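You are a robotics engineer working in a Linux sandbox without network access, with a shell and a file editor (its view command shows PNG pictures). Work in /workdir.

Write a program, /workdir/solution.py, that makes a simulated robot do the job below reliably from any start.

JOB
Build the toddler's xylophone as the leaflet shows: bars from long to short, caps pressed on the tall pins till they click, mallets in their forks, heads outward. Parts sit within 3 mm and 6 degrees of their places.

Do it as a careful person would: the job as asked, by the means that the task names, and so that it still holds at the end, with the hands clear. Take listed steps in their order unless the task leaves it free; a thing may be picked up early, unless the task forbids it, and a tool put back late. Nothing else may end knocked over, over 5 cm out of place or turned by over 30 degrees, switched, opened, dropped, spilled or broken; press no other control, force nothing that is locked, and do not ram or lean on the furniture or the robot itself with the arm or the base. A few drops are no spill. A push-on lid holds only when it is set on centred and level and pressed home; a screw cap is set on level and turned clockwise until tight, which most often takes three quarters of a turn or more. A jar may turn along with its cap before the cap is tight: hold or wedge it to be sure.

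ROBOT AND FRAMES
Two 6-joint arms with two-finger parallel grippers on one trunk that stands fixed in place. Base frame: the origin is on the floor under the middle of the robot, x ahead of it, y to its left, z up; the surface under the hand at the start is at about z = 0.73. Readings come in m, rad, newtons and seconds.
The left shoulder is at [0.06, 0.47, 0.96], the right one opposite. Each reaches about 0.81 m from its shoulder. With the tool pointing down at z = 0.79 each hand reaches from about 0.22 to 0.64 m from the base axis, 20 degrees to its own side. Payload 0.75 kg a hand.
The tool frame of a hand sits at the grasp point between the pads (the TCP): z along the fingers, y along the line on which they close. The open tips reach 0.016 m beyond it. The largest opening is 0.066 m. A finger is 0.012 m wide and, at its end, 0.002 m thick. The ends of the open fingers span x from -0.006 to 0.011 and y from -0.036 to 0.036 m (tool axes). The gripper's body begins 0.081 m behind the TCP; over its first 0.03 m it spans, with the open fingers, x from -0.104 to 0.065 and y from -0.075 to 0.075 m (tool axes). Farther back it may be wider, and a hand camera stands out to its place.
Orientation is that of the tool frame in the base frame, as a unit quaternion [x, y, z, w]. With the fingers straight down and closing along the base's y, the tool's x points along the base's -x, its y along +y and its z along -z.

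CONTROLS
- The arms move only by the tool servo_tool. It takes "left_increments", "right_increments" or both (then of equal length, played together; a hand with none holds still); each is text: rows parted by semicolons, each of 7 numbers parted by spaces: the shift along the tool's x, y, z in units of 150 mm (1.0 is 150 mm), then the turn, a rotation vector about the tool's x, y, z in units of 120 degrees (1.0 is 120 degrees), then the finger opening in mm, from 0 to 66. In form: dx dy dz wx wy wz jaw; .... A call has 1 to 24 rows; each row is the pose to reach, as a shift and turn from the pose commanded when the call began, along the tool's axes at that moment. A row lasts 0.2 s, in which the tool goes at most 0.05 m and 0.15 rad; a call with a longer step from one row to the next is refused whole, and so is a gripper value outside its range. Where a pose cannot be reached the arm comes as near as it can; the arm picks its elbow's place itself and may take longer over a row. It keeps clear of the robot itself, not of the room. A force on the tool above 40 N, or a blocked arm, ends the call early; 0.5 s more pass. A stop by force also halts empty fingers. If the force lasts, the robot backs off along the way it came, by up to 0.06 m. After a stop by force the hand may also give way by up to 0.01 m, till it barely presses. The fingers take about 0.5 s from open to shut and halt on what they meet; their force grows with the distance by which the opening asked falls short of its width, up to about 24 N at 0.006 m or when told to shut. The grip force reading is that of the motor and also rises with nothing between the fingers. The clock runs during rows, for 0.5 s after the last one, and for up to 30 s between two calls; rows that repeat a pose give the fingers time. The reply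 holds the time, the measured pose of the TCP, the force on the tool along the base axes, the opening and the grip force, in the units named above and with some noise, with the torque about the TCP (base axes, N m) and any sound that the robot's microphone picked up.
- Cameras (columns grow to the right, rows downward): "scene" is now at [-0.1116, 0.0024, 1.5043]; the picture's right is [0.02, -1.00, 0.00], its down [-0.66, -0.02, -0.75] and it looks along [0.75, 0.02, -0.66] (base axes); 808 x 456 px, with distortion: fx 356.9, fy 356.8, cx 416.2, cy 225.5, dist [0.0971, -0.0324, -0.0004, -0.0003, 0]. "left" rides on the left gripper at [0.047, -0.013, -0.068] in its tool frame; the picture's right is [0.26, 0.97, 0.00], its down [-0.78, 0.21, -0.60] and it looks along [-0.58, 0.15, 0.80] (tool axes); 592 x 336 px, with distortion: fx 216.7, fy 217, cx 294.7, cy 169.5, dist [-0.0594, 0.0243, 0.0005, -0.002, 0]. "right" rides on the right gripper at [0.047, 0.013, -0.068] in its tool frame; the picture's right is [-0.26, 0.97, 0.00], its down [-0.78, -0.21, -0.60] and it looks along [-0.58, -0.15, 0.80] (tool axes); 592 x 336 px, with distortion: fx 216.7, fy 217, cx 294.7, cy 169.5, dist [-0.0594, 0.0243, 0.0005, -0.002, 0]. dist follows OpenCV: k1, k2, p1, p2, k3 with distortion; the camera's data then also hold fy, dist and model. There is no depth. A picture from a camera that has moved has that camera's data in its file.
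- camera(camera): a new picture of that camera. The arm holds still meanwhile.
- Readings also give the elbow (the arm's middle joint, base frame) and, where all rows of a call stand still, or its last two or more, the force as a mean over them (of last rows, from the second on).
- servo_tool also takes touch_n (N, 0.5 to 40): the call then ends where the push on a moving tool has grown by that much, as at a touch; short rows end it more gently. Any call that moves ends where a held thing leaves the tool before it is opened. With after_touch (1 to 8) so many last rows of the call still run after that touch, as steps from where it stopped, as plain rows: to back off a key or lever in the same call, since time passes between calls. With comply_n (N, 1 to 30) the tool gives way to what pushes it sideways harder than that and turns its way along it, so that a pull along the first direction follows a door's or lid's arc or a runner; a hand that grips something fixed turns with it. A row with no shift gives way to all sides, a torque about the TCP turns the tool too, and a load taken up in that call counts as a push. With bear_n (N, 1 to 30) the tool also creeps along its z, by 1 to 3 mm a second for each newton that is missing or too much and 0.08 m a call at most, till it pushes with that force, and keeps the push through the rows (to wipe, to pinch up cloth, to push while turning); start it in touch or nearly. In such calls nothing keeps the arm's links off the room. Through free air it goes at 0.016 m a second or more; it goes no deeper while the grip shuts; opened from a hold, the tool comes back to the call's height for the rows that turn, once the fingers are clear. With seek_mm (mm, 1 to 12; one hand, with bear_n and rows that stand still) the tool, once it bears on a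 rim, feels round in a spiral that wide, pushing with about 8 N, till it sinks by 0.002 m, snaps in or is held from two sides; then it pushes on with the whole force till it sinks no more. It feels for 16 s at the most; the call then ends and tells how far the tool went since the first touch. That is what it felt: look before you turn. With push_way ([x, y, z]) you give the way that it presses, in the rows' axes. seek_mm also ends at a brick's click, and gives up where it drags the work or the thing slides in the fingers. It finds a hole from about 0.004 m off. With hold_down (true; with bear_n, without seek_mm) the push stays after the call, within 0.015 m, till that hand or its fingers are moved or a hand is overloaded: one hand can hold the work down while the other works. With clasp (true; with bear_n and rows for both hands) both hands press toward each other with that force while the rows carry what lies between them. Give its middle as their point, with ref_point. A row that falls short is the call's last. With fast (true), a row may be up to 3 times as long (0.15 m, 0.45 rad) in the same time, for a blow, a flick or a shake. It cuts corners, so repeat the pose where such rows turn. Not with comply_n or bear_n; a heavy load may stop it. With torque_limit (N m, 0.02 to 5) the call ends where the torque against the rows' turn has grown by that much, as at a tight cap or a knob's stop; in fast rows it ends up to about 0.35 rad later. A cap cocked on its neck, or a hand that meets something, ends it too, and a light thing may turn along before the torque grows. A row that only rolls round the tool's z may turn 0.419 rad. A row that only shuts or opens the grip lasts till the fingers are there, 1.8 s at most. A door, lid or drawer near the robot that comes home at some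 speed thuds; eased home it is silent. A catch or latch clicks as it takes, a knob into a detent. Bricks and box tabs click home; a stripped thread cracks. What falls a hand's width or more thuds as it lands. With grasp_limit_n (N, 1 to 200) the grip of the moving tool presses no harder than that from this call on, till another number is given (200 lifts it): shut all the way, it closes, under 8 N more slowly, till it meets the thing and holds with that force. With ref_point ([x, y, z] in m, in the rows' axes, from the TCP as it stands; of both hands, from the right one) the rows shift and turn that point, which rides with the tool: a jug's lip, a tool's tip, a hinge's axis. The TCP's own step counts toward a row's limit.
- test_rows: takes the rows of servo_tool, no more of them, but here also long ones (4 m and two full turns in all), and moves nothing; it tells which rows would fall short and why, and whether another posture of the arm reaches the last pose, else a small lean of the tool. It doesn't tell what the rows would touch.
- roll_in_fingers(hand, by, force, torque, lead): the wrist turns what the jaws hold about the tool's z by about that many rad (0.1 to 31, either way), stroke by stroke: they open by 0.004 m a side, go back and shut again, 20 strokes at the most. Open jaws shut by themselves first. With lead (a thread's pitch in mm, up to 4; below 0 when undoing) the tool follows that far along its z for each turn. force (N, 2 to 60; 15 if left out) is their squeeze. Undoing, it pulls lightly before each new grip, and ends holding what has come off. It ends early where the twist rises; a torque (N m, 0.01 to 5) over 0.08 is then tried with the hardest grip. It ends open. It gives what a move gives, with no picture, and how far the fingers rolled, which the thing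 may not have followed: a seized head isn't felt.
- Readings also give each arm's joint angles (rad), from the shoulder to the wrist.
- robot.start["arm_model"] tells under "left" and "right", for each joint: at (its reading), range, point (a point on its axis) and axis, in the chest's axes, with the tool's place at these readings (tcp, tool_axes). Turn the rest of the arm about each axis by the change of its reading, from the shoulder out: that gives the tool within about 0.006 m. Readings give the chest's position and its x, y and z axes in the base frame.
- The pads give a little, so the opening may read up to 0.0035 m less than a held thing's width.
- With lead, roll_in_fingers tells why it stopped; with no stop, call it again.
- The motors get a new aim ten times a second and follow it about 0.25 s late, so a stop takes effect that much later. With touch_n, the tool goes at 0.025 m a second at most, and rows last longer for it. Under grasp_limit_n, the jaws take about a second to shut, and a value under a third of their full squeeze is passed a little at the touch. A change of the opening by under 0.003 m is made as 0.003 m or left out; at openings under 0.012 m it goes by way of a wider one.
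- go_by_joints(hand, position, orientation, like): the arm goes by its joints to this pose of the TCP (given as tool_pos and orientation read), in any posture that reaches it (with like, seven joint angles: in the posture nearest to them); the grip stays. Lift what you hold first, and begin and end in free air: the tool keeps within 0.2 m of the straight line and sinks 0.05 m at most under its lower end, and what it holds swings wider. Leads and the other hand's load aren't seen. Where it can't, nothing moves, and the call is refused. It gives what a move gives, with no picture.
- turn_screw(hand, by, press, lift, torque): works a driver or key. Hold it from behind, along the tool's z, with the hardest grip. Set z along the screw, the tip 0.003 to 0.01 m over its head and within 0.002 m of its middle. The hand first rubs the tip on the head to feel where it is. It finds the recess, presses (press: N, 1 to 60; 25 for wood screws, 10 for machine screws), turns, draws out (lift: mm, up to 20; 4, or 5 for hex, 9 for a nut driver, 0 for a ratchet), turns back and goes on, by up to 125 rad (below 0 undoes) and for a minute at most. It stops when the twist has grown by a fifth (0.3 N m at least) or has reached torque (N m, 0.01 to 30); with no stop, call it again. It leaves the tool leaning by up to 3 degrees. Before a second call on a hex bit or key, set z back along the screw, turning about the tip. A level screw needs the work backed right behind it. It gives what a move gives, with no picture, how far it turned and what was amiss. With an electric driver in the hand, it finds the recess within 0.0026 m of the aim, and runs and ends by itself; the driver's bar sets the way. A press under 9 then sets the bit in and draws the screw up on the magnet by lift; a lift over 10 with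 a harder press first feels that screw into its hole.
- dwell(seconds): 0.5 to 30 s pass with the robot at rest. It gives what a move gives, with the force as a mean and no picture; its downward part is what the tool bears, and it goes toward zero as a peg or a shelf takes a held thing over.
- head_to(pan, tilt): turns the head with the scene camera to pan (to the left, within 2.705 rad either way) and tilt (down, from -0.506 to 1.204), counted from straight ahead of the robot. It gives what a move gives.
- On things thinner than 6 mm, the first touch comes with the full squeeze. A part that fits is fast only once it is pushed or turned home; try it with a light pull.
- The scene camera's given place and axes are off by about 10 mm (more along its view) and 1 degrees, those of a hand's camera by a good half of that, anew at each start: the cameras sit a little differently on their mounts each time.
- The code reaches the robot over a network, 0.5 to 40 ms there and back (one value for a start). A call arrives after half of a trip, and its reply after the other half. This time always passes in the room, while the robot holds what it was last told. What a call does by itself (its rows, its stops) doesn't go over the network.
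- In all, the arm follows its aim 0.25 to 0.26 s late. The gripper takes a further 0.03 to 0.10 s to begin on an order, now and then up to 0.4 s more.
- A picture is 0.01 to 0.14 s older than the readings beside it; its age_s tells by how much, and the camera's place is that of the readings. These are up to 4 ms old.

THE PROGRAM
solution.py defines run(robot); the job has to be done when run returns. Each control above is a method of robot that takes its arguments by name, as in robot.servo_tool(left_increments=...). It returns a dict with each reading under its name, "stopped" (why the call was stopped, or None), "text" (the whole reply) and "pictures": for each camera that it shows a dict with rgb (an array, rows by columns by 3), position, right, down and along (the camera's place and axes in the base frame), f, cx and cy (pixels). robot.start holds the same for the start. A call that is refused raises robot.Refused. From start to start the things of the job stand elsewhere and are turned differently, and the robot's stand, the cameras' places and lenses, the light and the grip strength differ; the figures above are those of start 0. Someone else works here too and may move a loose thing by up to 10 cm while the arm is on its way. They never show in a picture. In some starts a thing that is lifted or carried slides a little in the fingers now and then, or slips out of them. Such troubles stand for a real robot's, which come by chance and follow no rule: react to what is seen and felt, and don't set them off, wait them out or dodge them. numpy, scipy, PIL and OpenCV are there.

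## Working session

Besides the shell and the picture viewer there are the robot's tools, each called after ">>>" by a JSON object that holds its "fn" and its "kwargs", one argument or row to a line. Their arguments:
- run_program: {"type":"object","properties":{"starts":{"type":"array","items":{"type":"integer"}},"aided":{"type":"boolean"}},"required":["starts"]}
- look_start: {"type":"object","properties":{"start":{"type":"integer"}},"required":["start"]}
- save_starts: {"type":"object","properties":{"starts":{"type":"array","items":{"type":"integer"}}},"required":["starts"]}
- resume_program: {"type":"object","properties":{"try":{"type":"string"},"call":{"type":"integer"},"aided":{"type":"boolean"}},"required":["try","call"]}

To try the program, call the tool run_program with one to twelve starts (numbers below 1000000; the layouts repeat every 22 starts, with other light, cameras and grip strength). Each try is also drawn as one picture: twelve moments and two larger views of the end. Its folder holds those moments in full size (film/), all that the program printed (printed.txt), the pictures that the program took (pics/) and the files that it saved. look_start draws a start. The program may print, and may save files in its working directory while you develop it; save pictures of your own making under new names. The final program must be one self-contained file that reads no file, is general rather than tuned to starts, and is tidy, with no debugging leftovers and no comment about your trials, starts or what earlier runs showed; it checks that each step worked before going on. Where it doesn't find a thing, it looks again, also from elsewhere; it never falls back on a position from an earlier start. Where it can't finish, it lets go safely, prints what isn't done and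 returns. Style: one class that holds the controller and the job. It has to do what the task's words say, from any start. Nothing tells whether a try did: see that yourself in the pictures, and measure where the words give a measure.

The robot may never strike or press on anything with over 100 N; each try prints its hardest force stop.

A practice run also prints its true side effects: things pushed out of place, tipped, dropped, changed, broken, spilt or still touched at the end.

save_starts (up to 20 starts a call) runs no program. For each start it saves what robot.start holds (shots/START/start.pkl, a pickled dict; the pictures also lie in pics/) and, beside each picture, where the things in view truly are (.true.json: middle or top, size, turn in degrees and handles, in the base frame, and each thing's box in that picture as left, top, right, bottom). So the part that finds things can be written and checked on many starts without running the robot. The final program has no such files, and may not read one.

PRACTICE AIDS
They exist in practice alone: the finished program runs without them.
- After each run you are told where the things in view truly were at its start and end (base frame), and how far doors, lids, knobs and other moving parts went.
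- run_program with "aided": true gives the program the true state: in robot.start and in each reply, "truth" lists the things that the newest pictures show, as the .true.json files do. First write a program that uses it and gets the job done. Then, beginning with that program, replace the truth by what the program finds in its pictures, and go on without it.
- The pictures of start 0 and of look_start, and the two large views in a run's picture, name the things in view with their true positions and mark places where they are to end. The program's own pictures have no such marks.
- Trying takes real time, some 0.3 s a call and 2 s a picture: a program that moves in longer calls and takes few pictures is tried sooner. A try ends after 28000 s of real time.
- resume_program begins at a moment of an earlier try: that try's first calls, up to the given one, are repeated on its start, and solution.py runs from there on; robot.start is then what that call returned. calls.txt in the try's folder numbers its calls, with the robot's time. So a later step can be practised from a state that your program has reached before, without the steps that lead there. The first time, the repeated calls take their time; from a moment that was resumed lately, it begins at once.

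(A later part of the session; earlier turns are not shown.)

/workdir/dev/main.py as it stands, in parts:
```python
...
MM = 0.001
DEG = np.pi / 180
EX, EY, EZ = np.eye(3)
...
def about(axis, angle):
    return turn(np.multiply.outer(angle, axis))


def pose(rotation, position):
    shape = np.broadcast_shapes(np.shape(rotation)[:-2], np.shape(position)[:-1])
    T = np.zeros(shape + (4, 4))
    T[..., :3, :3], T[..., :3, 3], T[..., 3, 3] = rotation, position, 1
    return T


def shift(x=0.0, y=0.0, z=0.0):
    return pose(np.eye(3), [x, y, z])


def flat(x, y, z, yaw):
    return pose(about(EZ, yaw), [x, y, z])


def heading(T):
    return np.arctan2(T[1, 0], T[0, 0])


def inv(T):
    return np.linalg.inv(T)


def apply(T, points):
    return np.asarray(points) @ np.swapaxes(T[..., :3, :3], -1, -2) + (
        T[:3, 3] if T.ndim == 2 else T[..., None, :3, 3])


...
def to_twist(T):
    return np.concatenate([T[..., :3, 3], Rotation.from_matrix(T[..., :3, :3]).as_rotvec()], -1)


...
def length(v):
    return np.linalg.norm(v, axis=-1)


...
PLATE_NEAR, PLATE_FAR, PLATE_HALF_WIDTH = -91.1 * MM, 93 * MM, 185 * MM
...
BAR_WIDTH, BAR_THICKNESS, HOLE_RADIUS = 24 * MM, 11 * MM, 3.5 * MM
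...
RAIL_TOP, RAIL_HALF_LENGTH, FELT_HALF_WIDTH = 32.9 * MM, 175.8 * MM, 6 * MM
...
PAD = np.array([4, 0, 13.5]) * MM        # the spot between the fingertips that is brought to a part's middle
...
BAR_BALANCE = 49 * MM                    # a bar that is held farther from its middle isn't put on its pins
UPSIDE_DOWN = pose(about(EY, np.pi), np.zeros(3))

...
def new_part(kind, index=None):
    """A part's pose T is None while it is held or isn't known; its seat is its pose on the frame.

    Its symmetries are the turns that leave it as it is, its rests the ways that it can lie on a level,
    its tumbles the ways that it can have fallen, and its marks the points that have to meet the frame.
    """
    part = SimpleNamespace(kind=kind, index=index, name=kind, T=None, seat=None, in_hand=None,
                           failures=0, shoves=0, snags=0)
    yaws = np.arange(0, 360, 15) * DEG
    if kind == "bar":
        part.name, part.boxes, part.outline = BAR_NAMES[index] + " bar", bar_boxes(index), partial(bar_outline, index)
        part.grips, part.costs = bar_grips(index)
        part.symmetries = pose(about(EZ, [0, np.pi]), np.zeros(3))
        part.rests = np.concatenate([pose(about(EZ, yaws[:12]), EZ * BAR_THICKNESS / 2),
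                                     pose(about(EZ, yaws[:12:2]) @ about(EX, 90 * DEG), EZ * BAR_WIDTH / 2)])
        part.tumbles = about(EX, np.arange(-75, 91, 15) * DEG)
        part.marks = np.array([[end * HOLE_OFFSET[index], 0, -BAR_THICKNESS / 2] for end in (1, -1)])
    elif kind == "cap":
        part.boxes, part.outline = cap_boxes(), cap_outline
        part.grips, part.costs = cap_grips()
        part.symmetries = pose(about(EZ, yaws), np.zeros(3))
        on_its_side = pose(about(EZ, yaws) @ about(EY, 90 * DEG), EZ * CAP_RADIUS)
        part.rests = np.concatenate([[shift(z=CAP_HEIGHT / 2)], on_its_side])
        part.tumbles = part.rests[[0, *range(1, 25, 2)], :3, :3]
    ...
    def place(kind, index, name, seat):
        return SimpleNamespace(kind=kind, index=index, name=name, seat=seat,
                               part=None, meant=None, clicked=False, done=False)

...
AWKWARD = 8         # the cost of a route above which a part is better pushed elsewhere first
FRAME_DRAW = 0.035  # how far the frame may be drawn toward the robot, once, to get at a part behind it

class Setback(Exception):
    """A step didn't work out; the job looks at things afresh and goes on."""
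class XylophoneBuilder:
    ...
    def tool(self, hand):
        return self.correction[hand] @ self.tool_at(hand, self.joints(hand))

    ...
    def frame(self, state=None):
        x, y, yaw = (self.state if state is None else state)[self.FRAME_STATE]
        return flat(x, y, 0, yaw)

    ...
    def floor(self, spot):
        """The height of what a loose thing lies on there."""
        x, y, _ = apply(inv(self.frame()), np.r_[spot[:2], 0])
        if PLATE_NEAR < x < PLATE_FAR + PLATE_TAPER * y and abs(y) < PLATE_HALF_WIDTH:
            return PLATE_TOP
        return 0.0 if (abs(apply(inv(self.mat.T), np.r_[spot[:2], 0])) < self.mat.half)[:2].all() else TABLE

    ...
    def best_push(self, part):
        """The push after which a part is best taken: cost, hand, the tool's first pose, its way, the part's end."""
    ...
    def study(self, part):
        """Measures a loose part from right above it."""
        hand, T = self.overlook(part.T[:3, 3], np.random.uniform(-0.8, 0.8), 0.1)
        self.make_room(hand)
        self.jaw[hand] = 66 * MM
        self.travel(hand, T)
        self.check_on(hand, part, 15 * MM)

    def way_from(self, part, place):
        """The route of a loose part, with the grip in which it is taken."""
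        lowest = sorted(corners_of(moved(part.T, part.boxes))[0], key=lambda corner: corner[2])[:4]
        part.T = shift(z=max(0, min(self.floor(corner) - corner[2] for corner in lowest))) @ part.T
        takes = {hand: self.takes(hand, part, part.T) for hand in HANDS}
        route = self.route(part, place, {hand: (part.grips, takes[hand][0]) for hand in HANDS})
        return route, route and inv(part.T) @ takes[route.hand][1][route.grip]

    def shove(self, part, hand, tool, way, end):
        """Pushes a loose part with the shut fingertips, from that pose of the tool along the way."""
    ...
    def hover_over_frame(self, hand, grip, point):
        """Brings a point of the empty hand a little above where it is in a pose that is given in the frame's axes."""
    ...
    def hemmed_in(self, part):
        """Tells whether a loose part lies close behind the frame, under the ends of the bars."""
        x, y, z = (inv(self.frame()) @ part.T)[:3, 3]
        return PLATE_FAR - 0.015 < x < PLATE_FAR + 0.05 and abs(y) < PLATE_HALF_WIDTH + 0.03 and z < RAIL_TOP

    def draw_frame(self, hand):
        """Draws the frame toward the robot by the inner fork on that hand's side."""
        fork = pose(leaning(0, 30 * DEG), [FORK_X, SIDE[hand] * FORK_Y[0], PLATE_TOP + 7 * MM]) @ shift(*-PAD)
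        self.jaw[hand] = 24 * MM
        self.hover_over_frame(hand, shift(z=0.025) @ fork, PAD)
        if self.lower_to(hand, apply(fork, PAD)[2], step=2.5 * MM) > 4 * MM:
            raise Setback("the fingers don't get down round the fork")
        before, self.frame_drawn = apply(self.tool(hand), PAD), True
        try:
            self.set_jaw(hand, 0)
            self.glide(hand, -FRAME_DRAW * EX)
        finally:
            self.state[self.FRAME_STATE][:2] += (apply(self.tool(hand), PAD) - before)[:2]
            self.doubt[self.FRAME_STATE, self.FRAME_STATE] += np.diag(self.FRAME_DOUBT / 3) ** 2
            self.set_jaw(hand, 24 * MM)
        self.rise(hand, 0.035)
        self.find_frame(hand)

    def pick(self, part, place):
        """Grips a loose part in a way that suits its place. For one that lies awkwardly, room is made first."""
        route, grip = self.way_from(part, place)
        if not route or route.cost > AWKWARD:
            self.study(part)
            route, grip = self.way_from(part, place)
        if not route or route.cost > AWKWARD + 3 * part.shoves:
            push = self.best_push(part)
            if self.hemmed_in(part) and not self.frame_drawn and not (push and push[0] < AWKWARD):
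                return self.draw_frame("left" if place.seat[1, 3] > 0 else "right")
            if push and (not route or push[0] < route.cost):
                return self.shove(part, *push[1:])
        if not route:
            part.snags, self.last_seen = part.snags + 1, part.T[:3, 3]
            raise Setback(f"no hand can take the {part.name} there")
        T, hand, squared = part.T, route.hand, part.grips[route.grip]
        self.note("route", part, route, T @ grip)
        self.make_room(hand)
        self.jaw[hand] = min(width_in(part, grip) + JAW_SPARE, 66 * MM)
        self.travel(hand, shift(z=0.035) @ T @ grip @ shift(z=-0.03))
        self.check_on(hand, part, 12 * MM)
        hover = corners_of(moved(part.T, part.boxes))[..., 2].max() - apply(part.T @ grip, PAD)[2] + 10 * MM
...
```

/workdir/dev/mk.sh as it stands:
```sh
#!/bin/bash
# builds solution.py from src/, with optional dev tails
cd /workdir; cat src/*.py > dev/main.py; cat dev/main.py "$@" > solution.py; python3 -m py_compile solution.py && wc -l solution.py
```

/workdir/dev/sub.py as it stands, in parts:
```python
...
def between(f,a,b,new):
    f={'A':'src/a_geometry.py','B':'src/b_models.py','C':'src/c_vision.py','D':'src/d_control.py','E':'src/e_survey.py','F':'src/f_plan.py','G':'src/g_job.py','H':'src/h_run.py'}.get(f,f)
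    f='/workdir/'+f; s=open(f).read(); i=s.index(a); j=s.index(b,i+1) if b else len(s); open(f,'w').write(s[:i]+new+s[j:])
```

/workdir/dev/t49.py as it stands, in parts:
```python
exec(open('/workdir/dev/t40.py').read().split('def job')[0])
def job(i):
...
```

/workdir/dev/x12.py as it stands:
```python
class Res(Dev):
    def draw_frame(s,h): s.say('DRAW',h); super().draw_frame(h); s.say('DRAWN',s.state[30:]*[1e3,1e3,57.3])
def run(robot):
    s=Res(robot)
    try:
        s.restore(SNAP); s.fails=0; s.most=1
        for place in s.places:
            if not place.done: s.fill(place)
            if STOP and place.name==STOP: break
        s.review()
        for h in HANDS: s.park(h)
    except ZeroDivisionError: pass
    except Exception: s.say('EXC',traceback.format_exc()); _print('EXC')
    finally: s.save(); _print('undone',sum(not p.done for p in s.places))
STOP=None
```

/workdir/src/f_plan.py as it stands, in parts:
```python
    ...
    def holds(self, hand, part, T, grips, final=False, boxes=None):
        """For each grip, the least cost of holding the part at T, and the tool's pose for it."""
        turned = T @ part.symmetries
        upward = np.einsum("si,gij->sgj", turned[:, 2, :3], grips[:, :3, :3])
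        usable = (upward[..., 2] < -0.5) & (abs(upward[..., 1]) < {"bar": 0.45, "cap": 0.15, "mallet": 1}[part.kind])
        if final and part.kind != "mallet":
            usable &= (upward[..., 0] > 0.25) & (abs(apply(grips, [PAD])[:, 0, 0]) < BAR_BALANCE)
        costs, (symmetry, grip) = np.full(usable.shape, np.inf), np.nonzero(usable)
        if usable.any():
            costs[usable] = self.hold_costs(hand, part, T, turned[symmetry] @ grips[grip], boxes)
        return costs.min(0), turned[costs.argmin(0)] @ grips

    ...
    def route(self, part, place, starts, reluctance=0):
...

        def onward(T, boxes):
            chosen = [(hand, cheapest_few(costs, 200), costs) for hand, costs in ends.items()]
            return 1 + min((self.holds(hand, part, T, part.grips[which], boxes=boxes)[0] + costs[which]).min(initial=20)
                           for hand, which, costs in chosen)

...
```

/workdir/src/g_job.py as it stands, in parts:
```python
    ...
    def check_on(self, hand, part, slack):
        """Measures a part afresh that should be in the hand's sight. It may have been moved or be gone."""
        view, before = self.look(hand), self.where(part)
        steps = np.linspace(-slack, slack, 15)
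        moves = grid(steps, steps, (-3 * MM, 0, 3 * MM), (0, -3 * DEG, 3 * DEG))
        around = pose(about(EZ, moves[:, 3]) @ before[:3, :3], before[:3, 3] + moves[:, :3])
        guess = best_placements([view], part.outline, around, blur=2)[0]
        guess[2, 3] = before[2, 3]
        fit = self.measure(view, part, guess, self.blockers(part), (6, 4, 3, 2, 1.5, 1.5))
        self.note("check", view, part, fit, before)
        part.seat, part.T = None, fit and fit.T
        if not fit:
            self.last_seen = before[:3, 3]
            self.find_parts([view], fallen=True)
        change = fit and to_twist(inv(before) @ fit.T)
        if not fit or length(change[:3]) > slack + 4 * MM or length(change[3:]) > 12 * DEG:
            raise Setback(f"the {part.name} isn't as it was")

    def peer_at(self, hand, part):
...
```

```bash
cd /workdir; ls runs | tail -4; grep -v '  frame\|verify' runs/029_start75/o.txt | cut -c1-170 | head -60; cat dev/snap.py; wc -l solution.py
```

```text
027_start91
027_start92
028_start76
029_start75
643 1042 found mallet [630.2 190.6  14.8  -0.   -0.   -2.3] 0.71 41
645 1045   check mallet None
645 1045 SETBACK the mallet isn't as it was
647 1048 found mallet [630.3 190.7  14.8  -0.   -0.   -2.8] 0.70 32
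647 1048 route mallet left final cost 6.18 [538.6 202.   26.7] az -83 tilt 30 xz -0.08 lee 0.39
649 1053   check mallet None
649 1053 SETBACK the mallet isn't as it was
651 1058 found mallet [630.7 191.   13.8  -0.   -0.   -2.2] 0.65 44
653 1061   check mallet None
653 1061 SETBACK the mallet isn't as it was
655 1064 found mallet [630.1 190.5  14.9  -0.   -0.   -3. ] 0.67 31
655 1064 route mallet left final cost 5.28 [528.2 201.8  25.3] az -65 tilt 33 xz 0.22 lee 0.21
658 1072   check mallet None
658 1072 SETBACK the mallet isn't as it was
661 1080 found mallet [631.1 191.6  12.8  -0.   -0.   -2.1] 0.63 43
661 1080 route mallet left final cost 7.22 [539.2 201.8  24.7] az -82 tilt 30 xz -0.08 lee 0.38
663 1085   check mallet None
663 1085 SETBACK the mallet isn't as it was
665 1090 found mallet [629.  189.5  17.1   0.    0.   -2.3] 0.65 43
667 1092   check mallet None
667 1092 SETBACK the mallet isn't as it was
669 1096 found mallet [630.3 190.7  14.5  -0.   -0.   -2.8] 0.68 32
669 1096 route mallet left final cost 6.27 [528.3 201.6  24.9] az -65 tilt 33 xz 0.22 lee 0.21
672 1103   check mallet None
672 1103 SETBACK the mallet isn't as it was
675 1111 found mallet [629.5 189.9  16.2   0.    0.   -2.2] 0.65 44
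677 1114   check mallet None
677 1114 SETBACK the mallet isn't as it was
679 1117 found mallet [630.3 190.2  14.8   0.    0.   -3.1] 0.69 31
679 1117 route mallet left final cost 6.61 [540.9 201.6  26.2] az -103 tilt 30 xz 0.08 lee 0.28
681 1122   check mallet None
681 1122 SETBACK the mallet isn't as it was
683 1127 found mallet [630.  190.3  15.1   0.    0.   -2.2] 0.63 43
685 1130   check mallet None
685 1130 SETBACK the mallet isn't as it was
687 1132 found mallet [630.4 190.6  14.4  -0.   -0.   -2.7] 0.68 32
687 1132 route mallet left final cost 7.64 [530.7 201.8  25.7] az -83 tilt 30 xz 0.08 lee 0.05
690 1140   check mallet None
690 1140 SETBACK the mallet isn't as it was
693 1148 found mallet [629.5 189.7  16.2   0.    0.   -2.3] 0.63 43
695 1151   check mallet [630.4 191.2  17.2   0.    0.1  -2.2] d [0.8 1.5 1. ] 0.60 84
695 1151 DRAW left
707 1169 DRAWN [493.1  24.9   1.4]
707 1169 route mallet left final cost 2.13 [624.9 194.1  25.4] az -68 tilt 28 xz 0.03 lee 0.17
709 1172   check mallet None
709 1172 found mallet [631.2 191.4  13.3   2.5  -2.5  90.6] 1.00 164
709 1172 SETBACK the mallet isn't as it was
709 1172 route mallet left final cost 3.02 [631.2 200.4  18.3] az -82 tilt 39 xz 0.60 lee 0.07
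711 1178   check mallet [631.4 191.   13.7   2.3  -2.2  90.6] d [ 0.2 -0.4  0.4] 1.00 117
715 1184   check mallet [631.4 190.6  13.9   2.3  -2.3  90.6] d [-0.  -0.4  0.2] 1.00 111
717 1188   gripped w 24.3 short -0.2 [0.4 0.  0.5]
718 1189 route mallet left final cost 0.15 [414.5 197.   34. ] az -81 tilt 42 xz 0.64 lee 0.37
720 1192   held d [ 0.4 -0.6  1.7] [-0.2 -0.8  0.1] 0.85 64
723 1196   held d [-0.   0.2  0.1] [ 0. -0. -0.] 0.96 73
723 1196   lined [ 0.7  0.4 17.8  0.7  0.4 17.9] 0.0
726 1200   held d [-0.1  0.2  0.1] [ 0.   0.2 -0. ] 0.99 75
726 1200   lined [ 0.2 -0.2  0.5  0.  -0.2 -0. ] 0.3
729 1203 DONE the left mallet
729 1203 route mallet right final cost 2.69 [ 672.9 -156.7   19.9] az 53 tilt 44 xz 0.64 lee 0.07
732 1214   check mallet [ 675.7 -149.3   21.1    0.1    0.1  -89.9] d [-1.4 -0.9  5.4] 0.98 118
SNAP='/workdir/runs/026_start75/s/setback_640.pkl'
2252 solution.py
```

View /workdir/runs/029_start75/film.png

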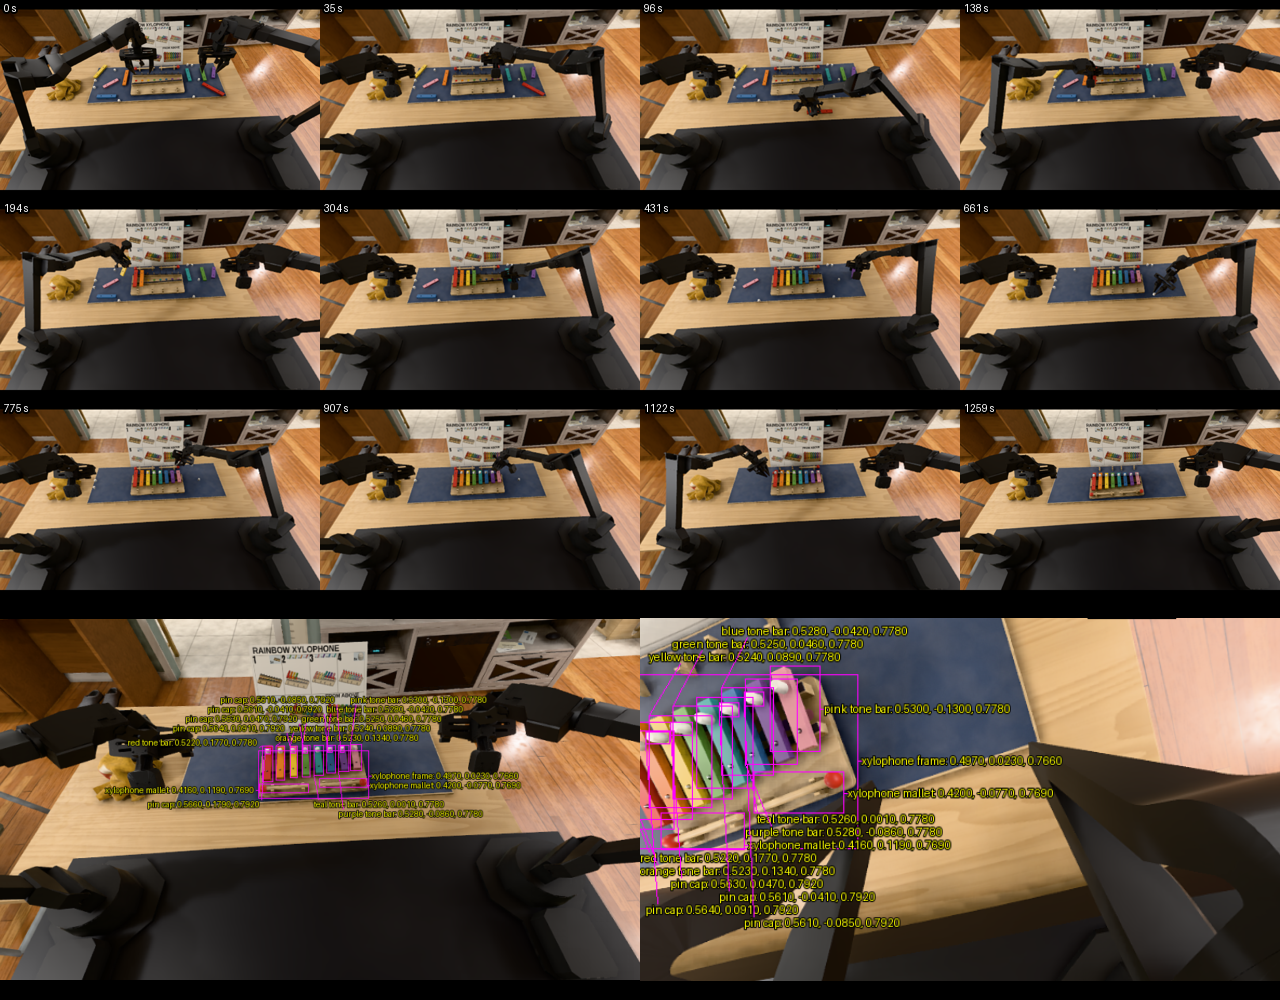

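```bash
cd /workdir; python3 - <<'EOF'
import sys; sys.path.insert(0,'/workdir/dev'); from sub import *
sub('D','FRAME_DRAW = 0.035  #','FRAME_DRAW = 0.04   #')
between('G','        route, grip = self.way_from(part, place)\n        if not route or route.cost > AWKWARD:','        if not route:\n            part.snags','''        side = "left" if place.seat[1, 3] > 0 else "right"
        if self.hemmed_in(part) and len(self.mishaps) > 5:
            return self.draw_frame(side)
        route, grip = self.way_from(part, place)
        if not route or route.cost > AWKWARD:
            self.study(part)
            route, grip = self.way_from(part, place)
        if not route or route.cost > AWKWARD + 3 * part.shoves:
            push = self.best_push(part)
            if self.hemmed_in(part) and not (push and push[0] < AWKWARD):
                return self.draw_frame(side)
            if push and (not route or push[0] < route.cost):
                return self.shove(part, *push[1:])
''')
sub('G','''        """Tells whether a loose part lies close behind the frame, under the ends of the bars."""
        x, y, z = (inv(self.frame()) @ part.T)[:3, 3]
        return PLATE_FAR - 0.015 < x < PLATE_FAR + 0.05 and abs(y) < PLATE_HALF_WIDTH + 0.03 and z < RAIL_TOP
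''','''        """Tells whether a loose part lies close behind the frame, and the frame may still be drawn away from it."""
        x, y, z = (inv(self.frame()) @ part.T)[:3, 3]
        behind = PLATE_FAR - 0.015 < x < PLATE_FAR + 0.05 and abs(y) < PLATE_HALF_WIDTH + 0.03 and z < RAIL_TOP
        return behind and not self.frame_drawn
''')
sub('G','''        self.jaw[hand] = 24 * MM
        self.hover_over_frame(hand, shift(z=0.025) @ fork, PAD)
''','''        self.jaw[hand] = 24 * MM
        self.hover_over_frame(hand, shift(z=0.025) @ fork, PAD)
        self.frame_drawn = True
''')
sub('G','''        before, self.frame_drawn = apply(self.tool(hand), PAD), True
''','''        before = apply(self.tool(hand), PAD)
''')
EOF
echo "SNAP='/workdir/runs/026_start74/s/setback_638.pkl'" > dev/snap.py; dev/mk.sh dev/dev.py dev/x12.py dev/snap.py
```

```text
2257 solution.py
```

>>> {"fn": "resume_program", "kwargs": {
  "try": "026_start74",
  "call": 638
}}

```text
start 74: the program ran to its end; ended at 1158 s after 68 calls; force stops 0; side effects: none; picture: runs/030_start74/film.png
truly, at the start (base frame, m): xylophone frame middle [0.521, -0.035, 0.766], turned -90.0 degrees; red tone bar middle [0.652, -0.388, 0.744], turned -99.0 degrees; orange tone bar middle [0.595, 0.2, 0.744], turned -93.0 degrees; yellow tone bar middle [0.422, 0.343, 0.744], turned -7.0 degrees; green tone bar middle [0.372, -0.304, 0.742], turned 11.0 degrees; teal tone bar middle [0.57, -0.255, 0.744], turned -82.0 degrees; blue tone bar middle [0.562, 0.412, 0.744], turned -33.0 degrees; purple tone bar middle [0.589, -0.506, 0.743], turned -133.0 degrees; pink tone bar middle [0.595, 0.256, 0.744], turned -91.0 degrees; xylophone mallet middle [0.676, 0.063, 0.755],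 turned 90.0 degrees; xylophone mallet middle [0.676, -0.133, 0.755], turned -90.0 degrees; pin cap middle [0.681, 0.388, 0.746], turned 81.0 degrees; pin cap middle [0.494, -0.398, 0.746], turned -94.0 degrees; pin cap middle [0.696, 0.209, 0.746], turned 37.0 degrees; pin cap middle [0.462, -0.355, 0.746], turned 145.0 degrees; pin cap middle [0.674, 0.35, 0.746], turned -61.0 degrees
truly, at the end (base frame, m): xylophone frame middle [0.521, -0.035, 0.766], turned -90.0 degrees; red tone bar middle [0.55, 0.118, 0.778], turned -90.0 degrees; orange tone bar middle [0.549, 0.074, 0.778], turned -90.0 degrees; yellow tone bar middle [0.55, 0.03, 0.778], turned 90.0 degrees; green tone bar middle [0.549, -0.013, 0.778], turned -90.0 degrees; teal tone bar middle [0.55, -0.058, 0.778], turned 89.0 degrees; blue tone bar middle [0.549, -0.102, 0.778], turned -90.0 degrees; purple tone bar middle [0.551, -0.146, 0.778], turned -90.0 degrees; pink tone bar middle [0.55, -0.189, 0.778], turned -90.0 degrees; xylophone mallet middle [0.441, 0.062, 0.769], turned 90.0 degrees; xylophone mallet middle [0.442, -0.132, 0.769], turned -90.0 degrees; pin cap middle [0.594, 0.119, 0.792], turned 109.0 degrees; pin cap middle [0.582, -0.145, 0.792], turned 48.0 degrees; pin cap middle [0.588, -0.013, 0.792], turned 51.0 degrees; pin cap middle [0.584, -0.101, 0.792], turned -109.0 degrees; pin cap middle [0.591, 0.075, 0.792], turned -134.0 degrees
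undone 0
```

```bash
cd /workdir; grep -v '  frame' runs/030_start74/o.txt | grep -v 'verify.*\(bar\|cap\)' | cut -c1-150 | head -50; echo "SNAP='/workdir/runs/026_start79/s/setback_111.pkl'; STOP='the yellow bar'" > dev/snap.py; dev/mk.sh dev/dev.py dev/x12.py dev/snap.py
```

```text
641 1046 found mallet [620.  139.9  58.3  20.3 -15.5 103.9] 0.97 146
641 1046 route mallet left final cost 3.39 [616.5 146.7  65.2] az -84 tilt 29 xz 0.35 lee 0.07
644 1054   check mallet [618.6 137.4  59.5  18.7 -13.9 105.4] d [-1.4 -2.5  1.2] 0.93 125
647 1058   check mallet [617.7 138.2  59.7  19.1 -14.2 105.2] d [-0.9  0.8  0.2] 0.94 123
649 1062   gripped w 22.9 short -0.6 [ 0.4 -0.   1.6]
650 1063 route mallet left final cost 0.30 [436.3 144.9  31.7] az -75 tilt 52 xz 0.79 lee 0.34
652 1066   held d [ 0.6 -0.  -1.3] [ 0.2 -2.7  1. ] 0.95 105
655 1071   held d [-0.  -0.   0.1] [-0.   0.1 -0. ] 0.92 102
655 1071   lined [ 0.8 -0.1 18.5  0.4 -0.1 18.4] 0.2
657 1074   held d [-0.3  0.1  0.8] [-0.1  0.5 -0.1] 0.95 105
657 1074   lined [ 0.7 -0.8  3.   0.7 -0.8  1.7] 0.7
660 1077   verify mallet [0.1 1.2 1.2 0.5 1.2 0.7] 1.00 132
660 1077 DONE the left mallet
660 1077 route mallet right final cost 2.63 [ 675.8 -197.8   19.3] az 59 tilt 41 xz 0.63 lee 0.07
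664 1088   check mallet [ 678.4 -189.6   16.4   -0.    -0.   -89.2] d [-1.  -0.2  1.8] 0.98 126
668 1095   check mallet [ 678.3 -189.3   16.6    0.1    0.1  -89.1] d [-0.1  0.2  0.2] 0.95 115
670 1098   gripped w 22.9 short -0.3 [-0.9  0.   0. ]
671 1100 route mallet right final cost 0.01 [ 442.  -202.8   34.8] az 81 tilt 35 xz 0.56 lee 0.35
673 1102   held d [0.4 0.3 0.4] [-0.1 -2.3 -1.1] 0.95 80
679 1114   held d [ 0.2  0.1 -0.3] [0.6 1.8 0.2] 0.96 79
679 1114   lined [ 0.1  0.5 22.4 -0.   0.5 19.3] 1.8
681 1117   held d [-0.3  0.   0.5] [-0.5 -1.8 -0.4] 0.99 83
681 1117   lined [ 0.4 -2.4  1.7 -0.4 -2.4  1.3] 0.5
684 1120   held d [ 0.2 -0.  -0.3] [-0.  -0.3 -0.1] 0.94 79
691 1134   held d [ 0.1  0.1 -0.3] [0.8 2.4 0.3] 0.94 76
691 1134   lined [ 0.9 -0.2 25.2  0.4 -0.1 20.3] 2.8
693 1138   held d [-0.3 -0.   0.5] [-0.6 -2.  -0.4] 0.99 83
693 1138   lined [-0.   0.4  3.1 -1.   0.4  1.9] 0.9
696 1140   verify mallet [0.  0.2 0.1 0.4 0.2 0.5] 0.92 100
696 1140 DONE the right mallet
696 1140 REVIEW
700 1149   verify mallet [0.3 0.4 1.3 0.4 0.4 1. ] 0.94 135
703 1153   verify mallet [0.3 0.1 1.2 0.8 0.1 0.6] 0.93 82
705 1156 undone []
706 1158 real 144 s, in calls 140 s
2257 solution.py
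```

>>> {"fn": "resume_program", "kwargs": {
  "try": "026_start79",
  "call": 111
}}

```text
start 79: the program ran to its end; ended at 547 s after 183 calls; force stops 0; side effects: none; picture: runs/031_start79/film.png
truly, at the start (base frame, m): xylophone frame middle [0.521, -0.035, 0.766], turned -90.0 degrees; red tone bar middle [0.401, -0.393, 0.744], turned -93.0 degrees; orange tone bar middle [0.679, 0.211, 0.744], turned -90.0 degrees; yellow tone bar middle [0.58, 0.401, 0.744], turned -132.0 degrees; green tone bar middle [0.595, -0.382, 0.744], turned -91.0 degrees; teal tone bar middle [0.566, -0.27, 0.744], turned -100.0 degrees; blue tone bar middle [0.441, 0.379, 0.744], turned 105.0 degrees; purple tone bar middle [0.595, -0.512, 0.735], turned -90.0 degrees; pink tone bar middle [0.595, 0.256, 0.744], turned -91.0 degrees; xylophone mallet middle [0.676, 0.063, 0.755], turned 90.0 degrees; xylophone mallet middle [0.676, -0.133, 0.755], turned -90.0 degrees; pin cap middle [0.369, 0.167, 0.737], turned -55.0 degrees; pin cap middle [0.418, -0.351, 0.746], turned -47.0 degrees; pin cap middle [0.368, -0.274, 0.737], turned 32.0 degrees; pin cap middle [0.401, 0.005, 0.746], turned -31.0 degrees; pin cap middle [0.468, -0.329, 0.746], turned 74.0 degrees
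truly, at the end (base frame, m): xylophone frame middle [0.521, -0.035, 0.766], turned -90.0 degrees; red tone bar middle [0.551, 0.119, 0.778], turned 90.0 degrees; orange tone bar middle [0.255, 0.092, 0.742], turned 141.0 degrees; yellow tone bar middle [0.58, 0.401, 0.744], turned -132.0 degrees; green tone bar middle [0.595, -0.382, 0.744], turned -91.0 degrees; teal tone bar middle [0.566, -0.27, 0.744], turned -100.0 degrees; blue tone bar middle [0.441, 0.379, 0.744], turned 105.0 degrees; purple tone bar middle [0.595, -0.512, 0.735], turned -90.0 degrees; pink tone bar middle [0.595, 0.256, 0.744], turned -91.0 degrees; xylophone mallet middle [0.676, 0.063, 0.755], turned 90.0 degrees; xylophone mallet middle [0.676, -0.133, 0.755], turned -90.0 degrees; pin cap middle [0.369, 0.167, 0.737], turned -55.0 degrees; pin cap middle [0.418, -0.351, 0.746], turned -47.0 degrees; pin cap middle [0.665, 0.403, 0.746], turned 32.0 degrees; pin cap middle [0.368, -0.274, 0.737], turned 32.0 degrees; pin cap middle [0.468, -0.329, 0.746], turned 74.0 degrees
undone 17
```

```bash
cd /workdir; grep -v '  frame' runs/031_start79/o.txt | cut -c1-165 | head -70
```

```text
121 204 found orange bar [ 515.7   91.8   46.3   -3.1 -126.5  126.6] 0.96 131
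124 214   check orange bar [ 516.9   92.7   48.7   -2.8 -127.3  126.8] d [1.2 0.9 2.4] 0.87 127
124 214 route orange bar left rest [280.  120.    3.   52.4  90.7  90.7] cost 21.00 [511.4  92.8  65.3] az -1 tilt 31 xz 0.52 lee 0.40
126 216   check orange bar [ 513.7   92.5   47.8    3.9  127.4 -126. ] d [-3.2 -0.2 -0.9] 0.81 125
130 222   check orange bar [ 514.6   92.    46.3    3.6  127.6 -126.3] d [ 0.9 -0.5 -1.6] 0.83 131
133 227   check orange bar [ 515.3   92.1   46.    -3.  -128.   126.5] d [ 0.7  0.2 -0.3] 0.81 125
135 230   gripped w 10.1 short -1.6 [-1.6 -0.   1. ]
136 231 route orange bar left rest [280.  120.    3.   52.4  90.7  90.7] cost 21.00 [283.1 114.7  18. ] az 120 tilt 30 xz 0.50 lee 0.29
138 236   held d [ 0.3 -0.4  1.1] [-0.8 -1.9 -0.1] 0.84 63
144 246   check orange bar [280.7 119.1   1.8  52.7  90.9  91.2] d [ 0.5  0.3 -1.2] 1.00 142
144 246 SHOVE orange bar right [280.7 119.1   2.3  52.7  90.9  91.2] [294.5  46.   21.5] az 90 tilt 25 xz 0.42 way [31.1 18.2  0. ] end [288.7 123.8  -3.5   0.    0.
147 255   check orange bar [282.6 110.6   4.5  52.5  91.9  90.2] d [ 2.  -8.4  2.2] 0.81 90
157 278 found orange bar [308.8 106.1   6.4  42.   96.6 103.2] 0.82 134
159 281   check orange bar [305.6  93.7   6.3  43.1  99.  101.5] d [ -3.2 -12.5  -0. ] 0.81 96
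159 281 route orange bar left rest [500.  260.   12.   69.3  69.3  69.3] cost 21.09 [307.9  90.8  24.6] az 131 tilt 21 xz 0.36 lee 0.31
161 284   check orange bar [315.3  99.7   2.   42.6  99.6 100.5] d [ 9.7  6.1 -4.3] 0.58 90
164 288   check orange bar [313.9 100.    1.8  42.9  99.3 101. ] d [-1.3  0.3 -0.2] 0.66 82
165 288   check orange bar [315.1  98.4   4.4  45.4  98.2 104.4] d [-0.2 -1.4  2.4] 0.66 83
167 291   check orange bar [315.   98.3   4.1  45.2  97.9 104.6] d [-0.  -0.1 -0.3] 0.64 77
168 291   check orange bar None
168 291 SETBACK the orange bar isn't as it was
173 300 found orange bar [307.5 106.8   5.7  43.5  99.9 100.8] 0.86 137
175 302   check orange bar [311.2 103.4   4.4  44.7 100.  101.6] d [ 3.6 -3.3 -1.3] 0.78 119
175 302 SHOVE orange bar left [311.2 103.4   4.4  44.7 100.  101.6] [335.7  37.3  25.8] az 45 tilt 25 xz 0.42 way [47.5 45.9  0. ] end [330.5 117.9   0.    0.    0. 
177 306   check orange bar [308.4 104.2  11.4  40.7  98.  100.9] d [-2.7  0.8  7. ] 0.74 122
186 324 found orange bar [290.2 123.3   2.3 -37.1 -88.9 106.9] 0.95 156
188 327   check orange bar [290.7 125.3   1.3 -43.2 -99.8 100.4] d [ 0.4  2.  -1.1] 1.00 159
188 327 SHOVE orange bar left [290.7 125.3   2.3 -43.2 -99.8 100.4] [350.6  97.9  22.5] az -90 tilt 15 xz 0.26 way [-47.7 -45.6  -0. ] end [275.4 106.4  -3.5   0.   
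190 334   check orange bar [290.6 126.    4.5 -43.  -99.9 100.5] d [-0.   0.7  2.1] 0.81 60
199 355 found orange bar [263.1 102.8   1.6  60.3  84.2  82.2] 1.00 164
201 358   check orange bar [263.6 103.6   1.5  59.7  82.9  83.6] d [ 0.5  0.8 -1.2] 1.00 139
201 358 SHOVE orange bar left [263.6 103.6   2.1  59.7  82.9  83.6] [270.   39.2  22.9] az -90 tilt 5 xz 0.09 way [28.3  9.8  0. ] end [272.4 106.7  -3.5   0.    0. 
204 366   check orange bar [266.2 104.1  -0.4  59.2  80.7  82. ] d [ 2.6  0.5 -2.5] 0.71 46
213 384 found orange bar [280.5 109.2   1.4  52.4  91.2  90.1] 1.00 164
215 386   check orange bar [280.4 109.7   0.9  52.6  90.3  91.1] d [-0.1  0.4 -1.6] 0.98 160
215 386 SHOVE orange bar left [280.4 109.7   2.6  52.6  90.3  91.1] [325.9  73.1  18.3] az -90 tilt 45 xz 0.71 way [-26. -15.  -0.] end [272.2 105.   -3.5   0.    0.
218 395   check orange bar None
218 395 SETBACK the orange bar isn't as it was
223 407 found orange bar [280.4 108.7   2.   53.2  91.   90.6] 1.00 164
225 409   check orange bar [280.9 109.8   1.4  52.3  89.4  91.9] d [ 0.5  1.1 -0.9] 1.00 143
225 409 SHOVE orange bar left [280.9 109.8   2.1  52.3  89.4  91.9] [330.8  69.   22.4] az -75 tilt 15 xz 0.26 way [-31.2 -18.   -0. ] end [272.8 105.2  -3.5   0.   
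228 417   check orange bar None
228 417 SETBACK the orange bar isn't as it was
233 427 found orange bar [280.9 109.2   1.5  51.5  88.9  92. ] 1.00 164
235 428   check orange bar [290.1  93.7   3.5  52.1  89.5  91.7] d [  9.2 -15.5   0.8] 0.82 134
235 428 SHOVE orange bar left [290.1  93.7   3.5  52.1  89.5  91.7] [317.6 102.8  22.5] az 90 tilt 25 xz 0.42 way [-39.9 -23.   -0. ] end [272.8  83.7  -3.5   0.    
237 433   check orange bar [284.5 103.4   6.1  54.3  90.4  91.5] d [-5.6  9.7  2.6] 0.83 68
246 450 found orange bar [248.6  92.8   2.1  56.   85.9  86.8] 1.00 164
248 452   check orange bar [248.7  93.5   1.2  55.1  85.4  87.1] d [ 0.1  0.7 -1.7] 1.00 164
248 452 route orange bar right rest [ 280.  -340.     3.    52.4   90.7   90.7] cost 22.86 [259.2  69.   17.3] az 112 tilt 40 xz 0.64 lee 0.33
251 460   check orange bar None
251 460 found orange bar [247.4  93.    4.6  56.1  87.7  85.7] 0.91 99
251 460 SETBACK the orange bar isn't as it was
255 469   check orange bar [248.9  93.7   1.3  55.2  85.8  86.8] d [ 1.5  0.7 -3.3] 1.00 164
255 469 route orange bar right rest [ 310.  -120.     3.   -80.9   46.7  -46.7] cost 23.44 [260.9  65.7  22.4] az 113 tilt 40 xz -0.64 lee 0.35
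258 475   check orange bar None
258 475 SETBACK the orange bar isn't as it was
263 484 found orange bar [248.3  93.3   2.1  57.6  86.9  86.7] 1.00 164
265 486   check orange bar [249.   93.6   1.6  57.6  86.   87.5] d [ 0.6  0.3 -0.6] 1.00 164
265 486 route orange bar right rest [ 280.  -260.     3.    52.4   90.7   90.7] cost 23.15 [259.9  68.8  15.6] az 114 tilt 41 xz 0.66 lee 0.32
268 494   check orange bar None
268 494 found orange bar [247.1  93.2   4.9  56.   87.7  85.8] 0.91 97
268 494 SETBACK the orange bar isn't as it was
272 503   check orange bar [247.7  95.1   4.5  56.   86.1  86.9] d [ 0.7  1.9 -0.4] 1.00 138
272 503 route orange bar right rest [ 280.  -340.     3.   -80.9   46.7  -46.7] cost 23.79 [260.9  65.   23.2] az 114 tilt 50 xz -0.77 lee 0.32
275 509   check orange bar None
275 509 SETBACK the orange bar isn't as it was
281 519 found orange bar [249.4  93.9   1.4  52.9  81.7  89.6] 1.00 164
283 521   check orange bar [249.1  93.4   3.4  53.   83.8  87.6] d [-0.3 -0.5  1.2] 1.00 150
283 521 route orange bar right rest [ 280.  -260.     3.    69.3   69.3   69.3] cost 24.68 [259.5  67.9  16.6] az 111 tilt 49 xz 0.75 lee 0.32
```

```bash
cd /workdir; python3 - <<'EOF'
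import sys; sys.path.insert(0,'/workdir/dev'); from sub import *
sub('B','''        part.rests = np.concatenate([pose(about(EZ, yaws[:12]), EZ * BAR_THICKNESS / 2),
                                     pose(about(EZ, yaws[:12:2]) @ about(EX, 90 * DEG), EZ * BAR_WIDTH / 2)])
''','''        aslant = pose(about(EZ, yaws[::2]) @ about(EX, BAR_SLANT), EZ * np.hypot(BAR_WIDTH, BAR_THICKNESS) / 2)
        part.rests = np.concatenate([pose(about(EZ, yaws[:12]), EZ * BAR_THICKNESS / 2), aslant])
''')
sub('B','''UPSIDE_DOWN = ''','''BAR_SLANT = 48 * DEG                     # a bar that was taken on its edge is set down so, and falls flat
UPSIDE_DOWN = ''')
sub('B','''its rests the ways that it can lie on a level,
''','''its rests the ways to set it down on a level,
''')
sub('F','''{"bar": 0.45, "cap"''','''{"bar": 0.7, "cap"''')
sub('F','''        def onward(T, boxes):
''','''        def onward(T, boxes):
            if part.kind == "bar":
                T = flat(*T[:2, 3], self.floor(T[:2, 3]), heading(T)) @ part.rests[0]
''')
sub('G','''        change = fit and to_twist(inv(before) @ fit.T)
        if not fit or length(change[:3]) > slack + 4 * MM or length(change[3:]) > 12 * DEG:
            raise Setback(f"the {part.name} isn't as it was")
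''','''        change = np.full(6, np.inf) if part.T is None else to_twist(inv(before) @ part.T)
        if length(change[:3]) > slack + 4 * MM or length(change[3:]) > 12 * DEG:
            raise Setback(f"the {part.name} isn't as it was")
        self.last_seen = None
''')
EOF
sed -n '/def check_on/,/def peer_at/p' src/g_job.py; grep -n 'last_seen' src/*.py | cut -c1-140; sed -n '/def holds/,/def takes/p' src/f_plan.py
```

```text
    def check_on(self, hand, part, slack):
        """Measures a part afresh that should be in the hand's sight. It may have been moved or be gone."""
        view, before = self.look(hand), self.where(part)
        steps = np.linspace(-slack, slack, 15)
        moves = grid(steps, steps, (-3 * MM, 0, 3 * MM), (0, -3 * DEG, 3 * DEG))
        around = pose(about(EZ, moves[:, 3]) @ before[:3, :3], before[:3, 3] + moves[:, :3])
        guess = best_placements([view], part.outline, around, blur=2)[0]
        guess[2, 3] = before[2, 3]
        fit = self.measure(view, part, guess, self.blockers(part), (6, 4, 3, 2, 1.5, 1.5))
        self.note("check", view, part, fit, before)
        part.seat, part.T = None, fit and fit.T
        if not fit:
            self.last_seen = before[:3, 3]
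            self.find_parts([view], fallen=True)
        change = np.full(6, np.inf) if part.T is None else to_twist(inv(before) @ part.T)
        if length(change[:3]) > slack + 4 * MM or length(change[3:]) > 12 * DEG:
            raise Setback(f"the {part.name} isn't as it was")
        self.last_seen = None

    def peer_at(self, hand, part):
src/d_control.py:44:        self.last_seen = None
src/g_job.py:19:            self.last_seen = before[:3, 3]
src/g_job.py:24:        self.last_seen = None
src/g_job.py:65:        part.T, part.shoves, self.last_seen = None, part.shoves + 1, end[:3, 3]
src/g_job.py:122:            part.snags, self.last_seen = part.snags + 1, part.T[:3, 3]
src/g_job.py:153:            self.last_seen = apply(self.tool(hand), PAD)
src/h_run.py:37:            self.search(lambda: part.T is not None, self.last_seen)
src/h_run.py:66:        like, spot, self.last_seen = self.loose_for(place), self.last_seen, None
src/h_run.py:90:        self.last_seen = self.where(part)[:3, 3]
src/h_run.py:137:            elif self.last_seen is not None:
    def holds(self, hand, part, T, grips, final=False, boxes=None):
        """For each grip, the least cost of holding the part at T, and the tool's pose for it."""
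        turned = T @ part.symmetries
        upward = np.einsum("si,gij->sgj", turned[:, 2, :3], grips[:, :3, :3])
        usable = (upward[..., 2] < -0.5) & (abs(upward[..., 1]) < {"bar": 0.7, "cap": 0.15, "mallet": 1}[part.kind])
        if final and part.kind != "mallet":
            usable &= (upward[..., 0] > 0.25) & (abs(apply(grips, [PAD])[:, 0, 0]) < BAR_BALANCE)
        costs, (symmetry, grip) = np.full(usable.shape, np.inf), np.nonzero(usable)
        if usable.any():
            costs[usable] = self.hold_costs(hand, part, T, turned[symmetry] @ grips[grip], boxes)
        return costs.min(0), turned[costs.argmin(0)] @ grips

    def takes(self, hand, part, T):
```

```bash
cd /workdir; sed -i 's/BAR_SLANT = 48 \* DEG/BAR_SLANT = 50 * DEG/' src/b_models.py; dev/mk.sh dev/dev.py dev/x12.py dev/snap.py; cat dev/snap.py
```

```text
2261 solution.py
SNAP='/workdir/runs/026_start79/s/setback_111.pkl'; STOP='the yellow bar'
```

>>> {"fn": "resume_program", "kwargs": {
  "try": "026_start79",
  "call": 111
}}

```text
start 79: the program ran to its end; ended at 454 s after 147 calls; force stops 0; side effects: none; picture: runs/032_start79/film.png
truly, at the start (base frame, m): xylophone frame middle [0.521, -0.035, 0.766], turned -90.0 degrees; red tone bar middle [0.401, -0.393, 0.744], turned -93.0 degrees; orange tone bar middle [0.679, 0.211, 0.744], turned -90.0 degrees; yellow tone bar middle [0.58, 0.401, 0.744], turned -132.0 degrees; green tone bar middle [0.595, -0.382, 0.744], turned -91.0 degrees; teal tone bar middle [0.566, -0.27, 0.744], turned -100.0 degrees; blue tone bar middle [0.441, 0.379, 0.744], turned 105.0 degrees; purple tone bar middle [0.595, -0.512, 0.735], turned -90.0 degrees; pink tone bar middle [0.595, 0.256, 0.744], turned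 -91.0 degrees; xylophone mallet middle [0.676, 0.063, 0.755], turned 90.0 degrees; xylophone mallet middle [0.676, -0.133, 0.755], turned -90.0 degrees; pin cap middle [0.369, 0.167, 0.737], turned -55.0 degrees; pin cap middle [0.418, -0.351, 0.746], turned -47.0 degrees; pin cap middle [0.368, -0.274, 0.737], turned 32.0 degrees; pin cap middle [0.401, 0.005, 0.746], turned -31.0 degrees; pin cap middle [0.468, -0.329, 0.746], turned 74.0 degrees
truly, at the end (base frame, m): xylophone frame middle [0.521, -0.034, 0.766], turned -90.0 degrees; red tone bar middle [0.55, 0.121, 0.778], turned 90.0 degrees; orange tone bar middle [0.549, 0.075, 0.778], turned -90.0 degrees; yellow tone bar middle [0.549, 0.032, 0.778], turned -91.0 degrees; green tone bar middle [0.595, -0.382, 0.744], turned -91.0 degrees; teal tone bar middle [0.566, -0.27, 0.744], turned -100.0 degrees; blue tone bar middle [0.441, 0.379, 0.744], turned 105.0 degrees; purple tone bar middle [0.595, -0.512, 0.735], turned -90.0 degrees; pink tone bar middle [0.595, 0.256, 0.744], turned -91.0 degrees; xylophone mallet middle [0.676, 0.063, 0.755], turned 90.0 degrees; xylophone mallet middle [0.676, -0.133, 0.755], turned -90.0 degrees; pin cap middle [0.369, 0.167, 0.737], turned -55.0 degrees; pin cap middle [0.418, -0.351, 0.746], turned -47.0 degrees; pin cap middle [0.665, 0.403, 0.746], turned 32.0 degrees; pin cap middle [0.368, -0.274, 0.737], turned 32.0 degrees; pin cap middle [0.401, 0.005, 0.746], turned -31.0 degrees
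undone 15
```

```bash
cd /workdir; ls; ls runs | tail -20; wc -l src/*.py; cat dev/final.sh; cat dev/mk.sh
```

```text
__pycache__
dev
pics
runs
shots
solution.py
src
src_v21
src_v23
src_v24
src_v25
src_v27
start0
v
026_start78
026_start79
026_start80
027_start81
027_start82
027_start83
027_start84
027_start85
027_start86
027_start87
027_start88
027_start89
027_start90
027_start91
027_start92
028_start76
029_start75
030_start74
031_start79
032_start79
   178 src/a_geometry.py
   362 src/b_models.py
   337 src/c_vision.py
   358 src/d_control.py
   224 src/e_survey.py
   192 src/f_plan.py
   336 src/g_job.py
   190 src/h_run.py
  2177 total
#!/bin/bash
# builds the clean solution.py from src/
cd /workdir; cat src/*.py | grep -v '^ *self\.note(' | python3 -c "
import sys; s=sys.stdin.read(); a='\n    def note(self, *what):\n        pass\n'; assert a in s; s=s.replace(a,''); assert 'note' not in s; sys.stdout.write(s)" > solution.py; python3 -m py_compile solution.py && wc -l solution.py; awk 'length>120{print NR": "length}' solution.py
#!/bin/bash
# builds solution.py from src/, with optional dev tails
cd /workdir; cat src/*.py > dev/main.py; cat dev/main.py "$@" > solution.py; python3 -m py_compile solution.py && wc -l solution.py
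```

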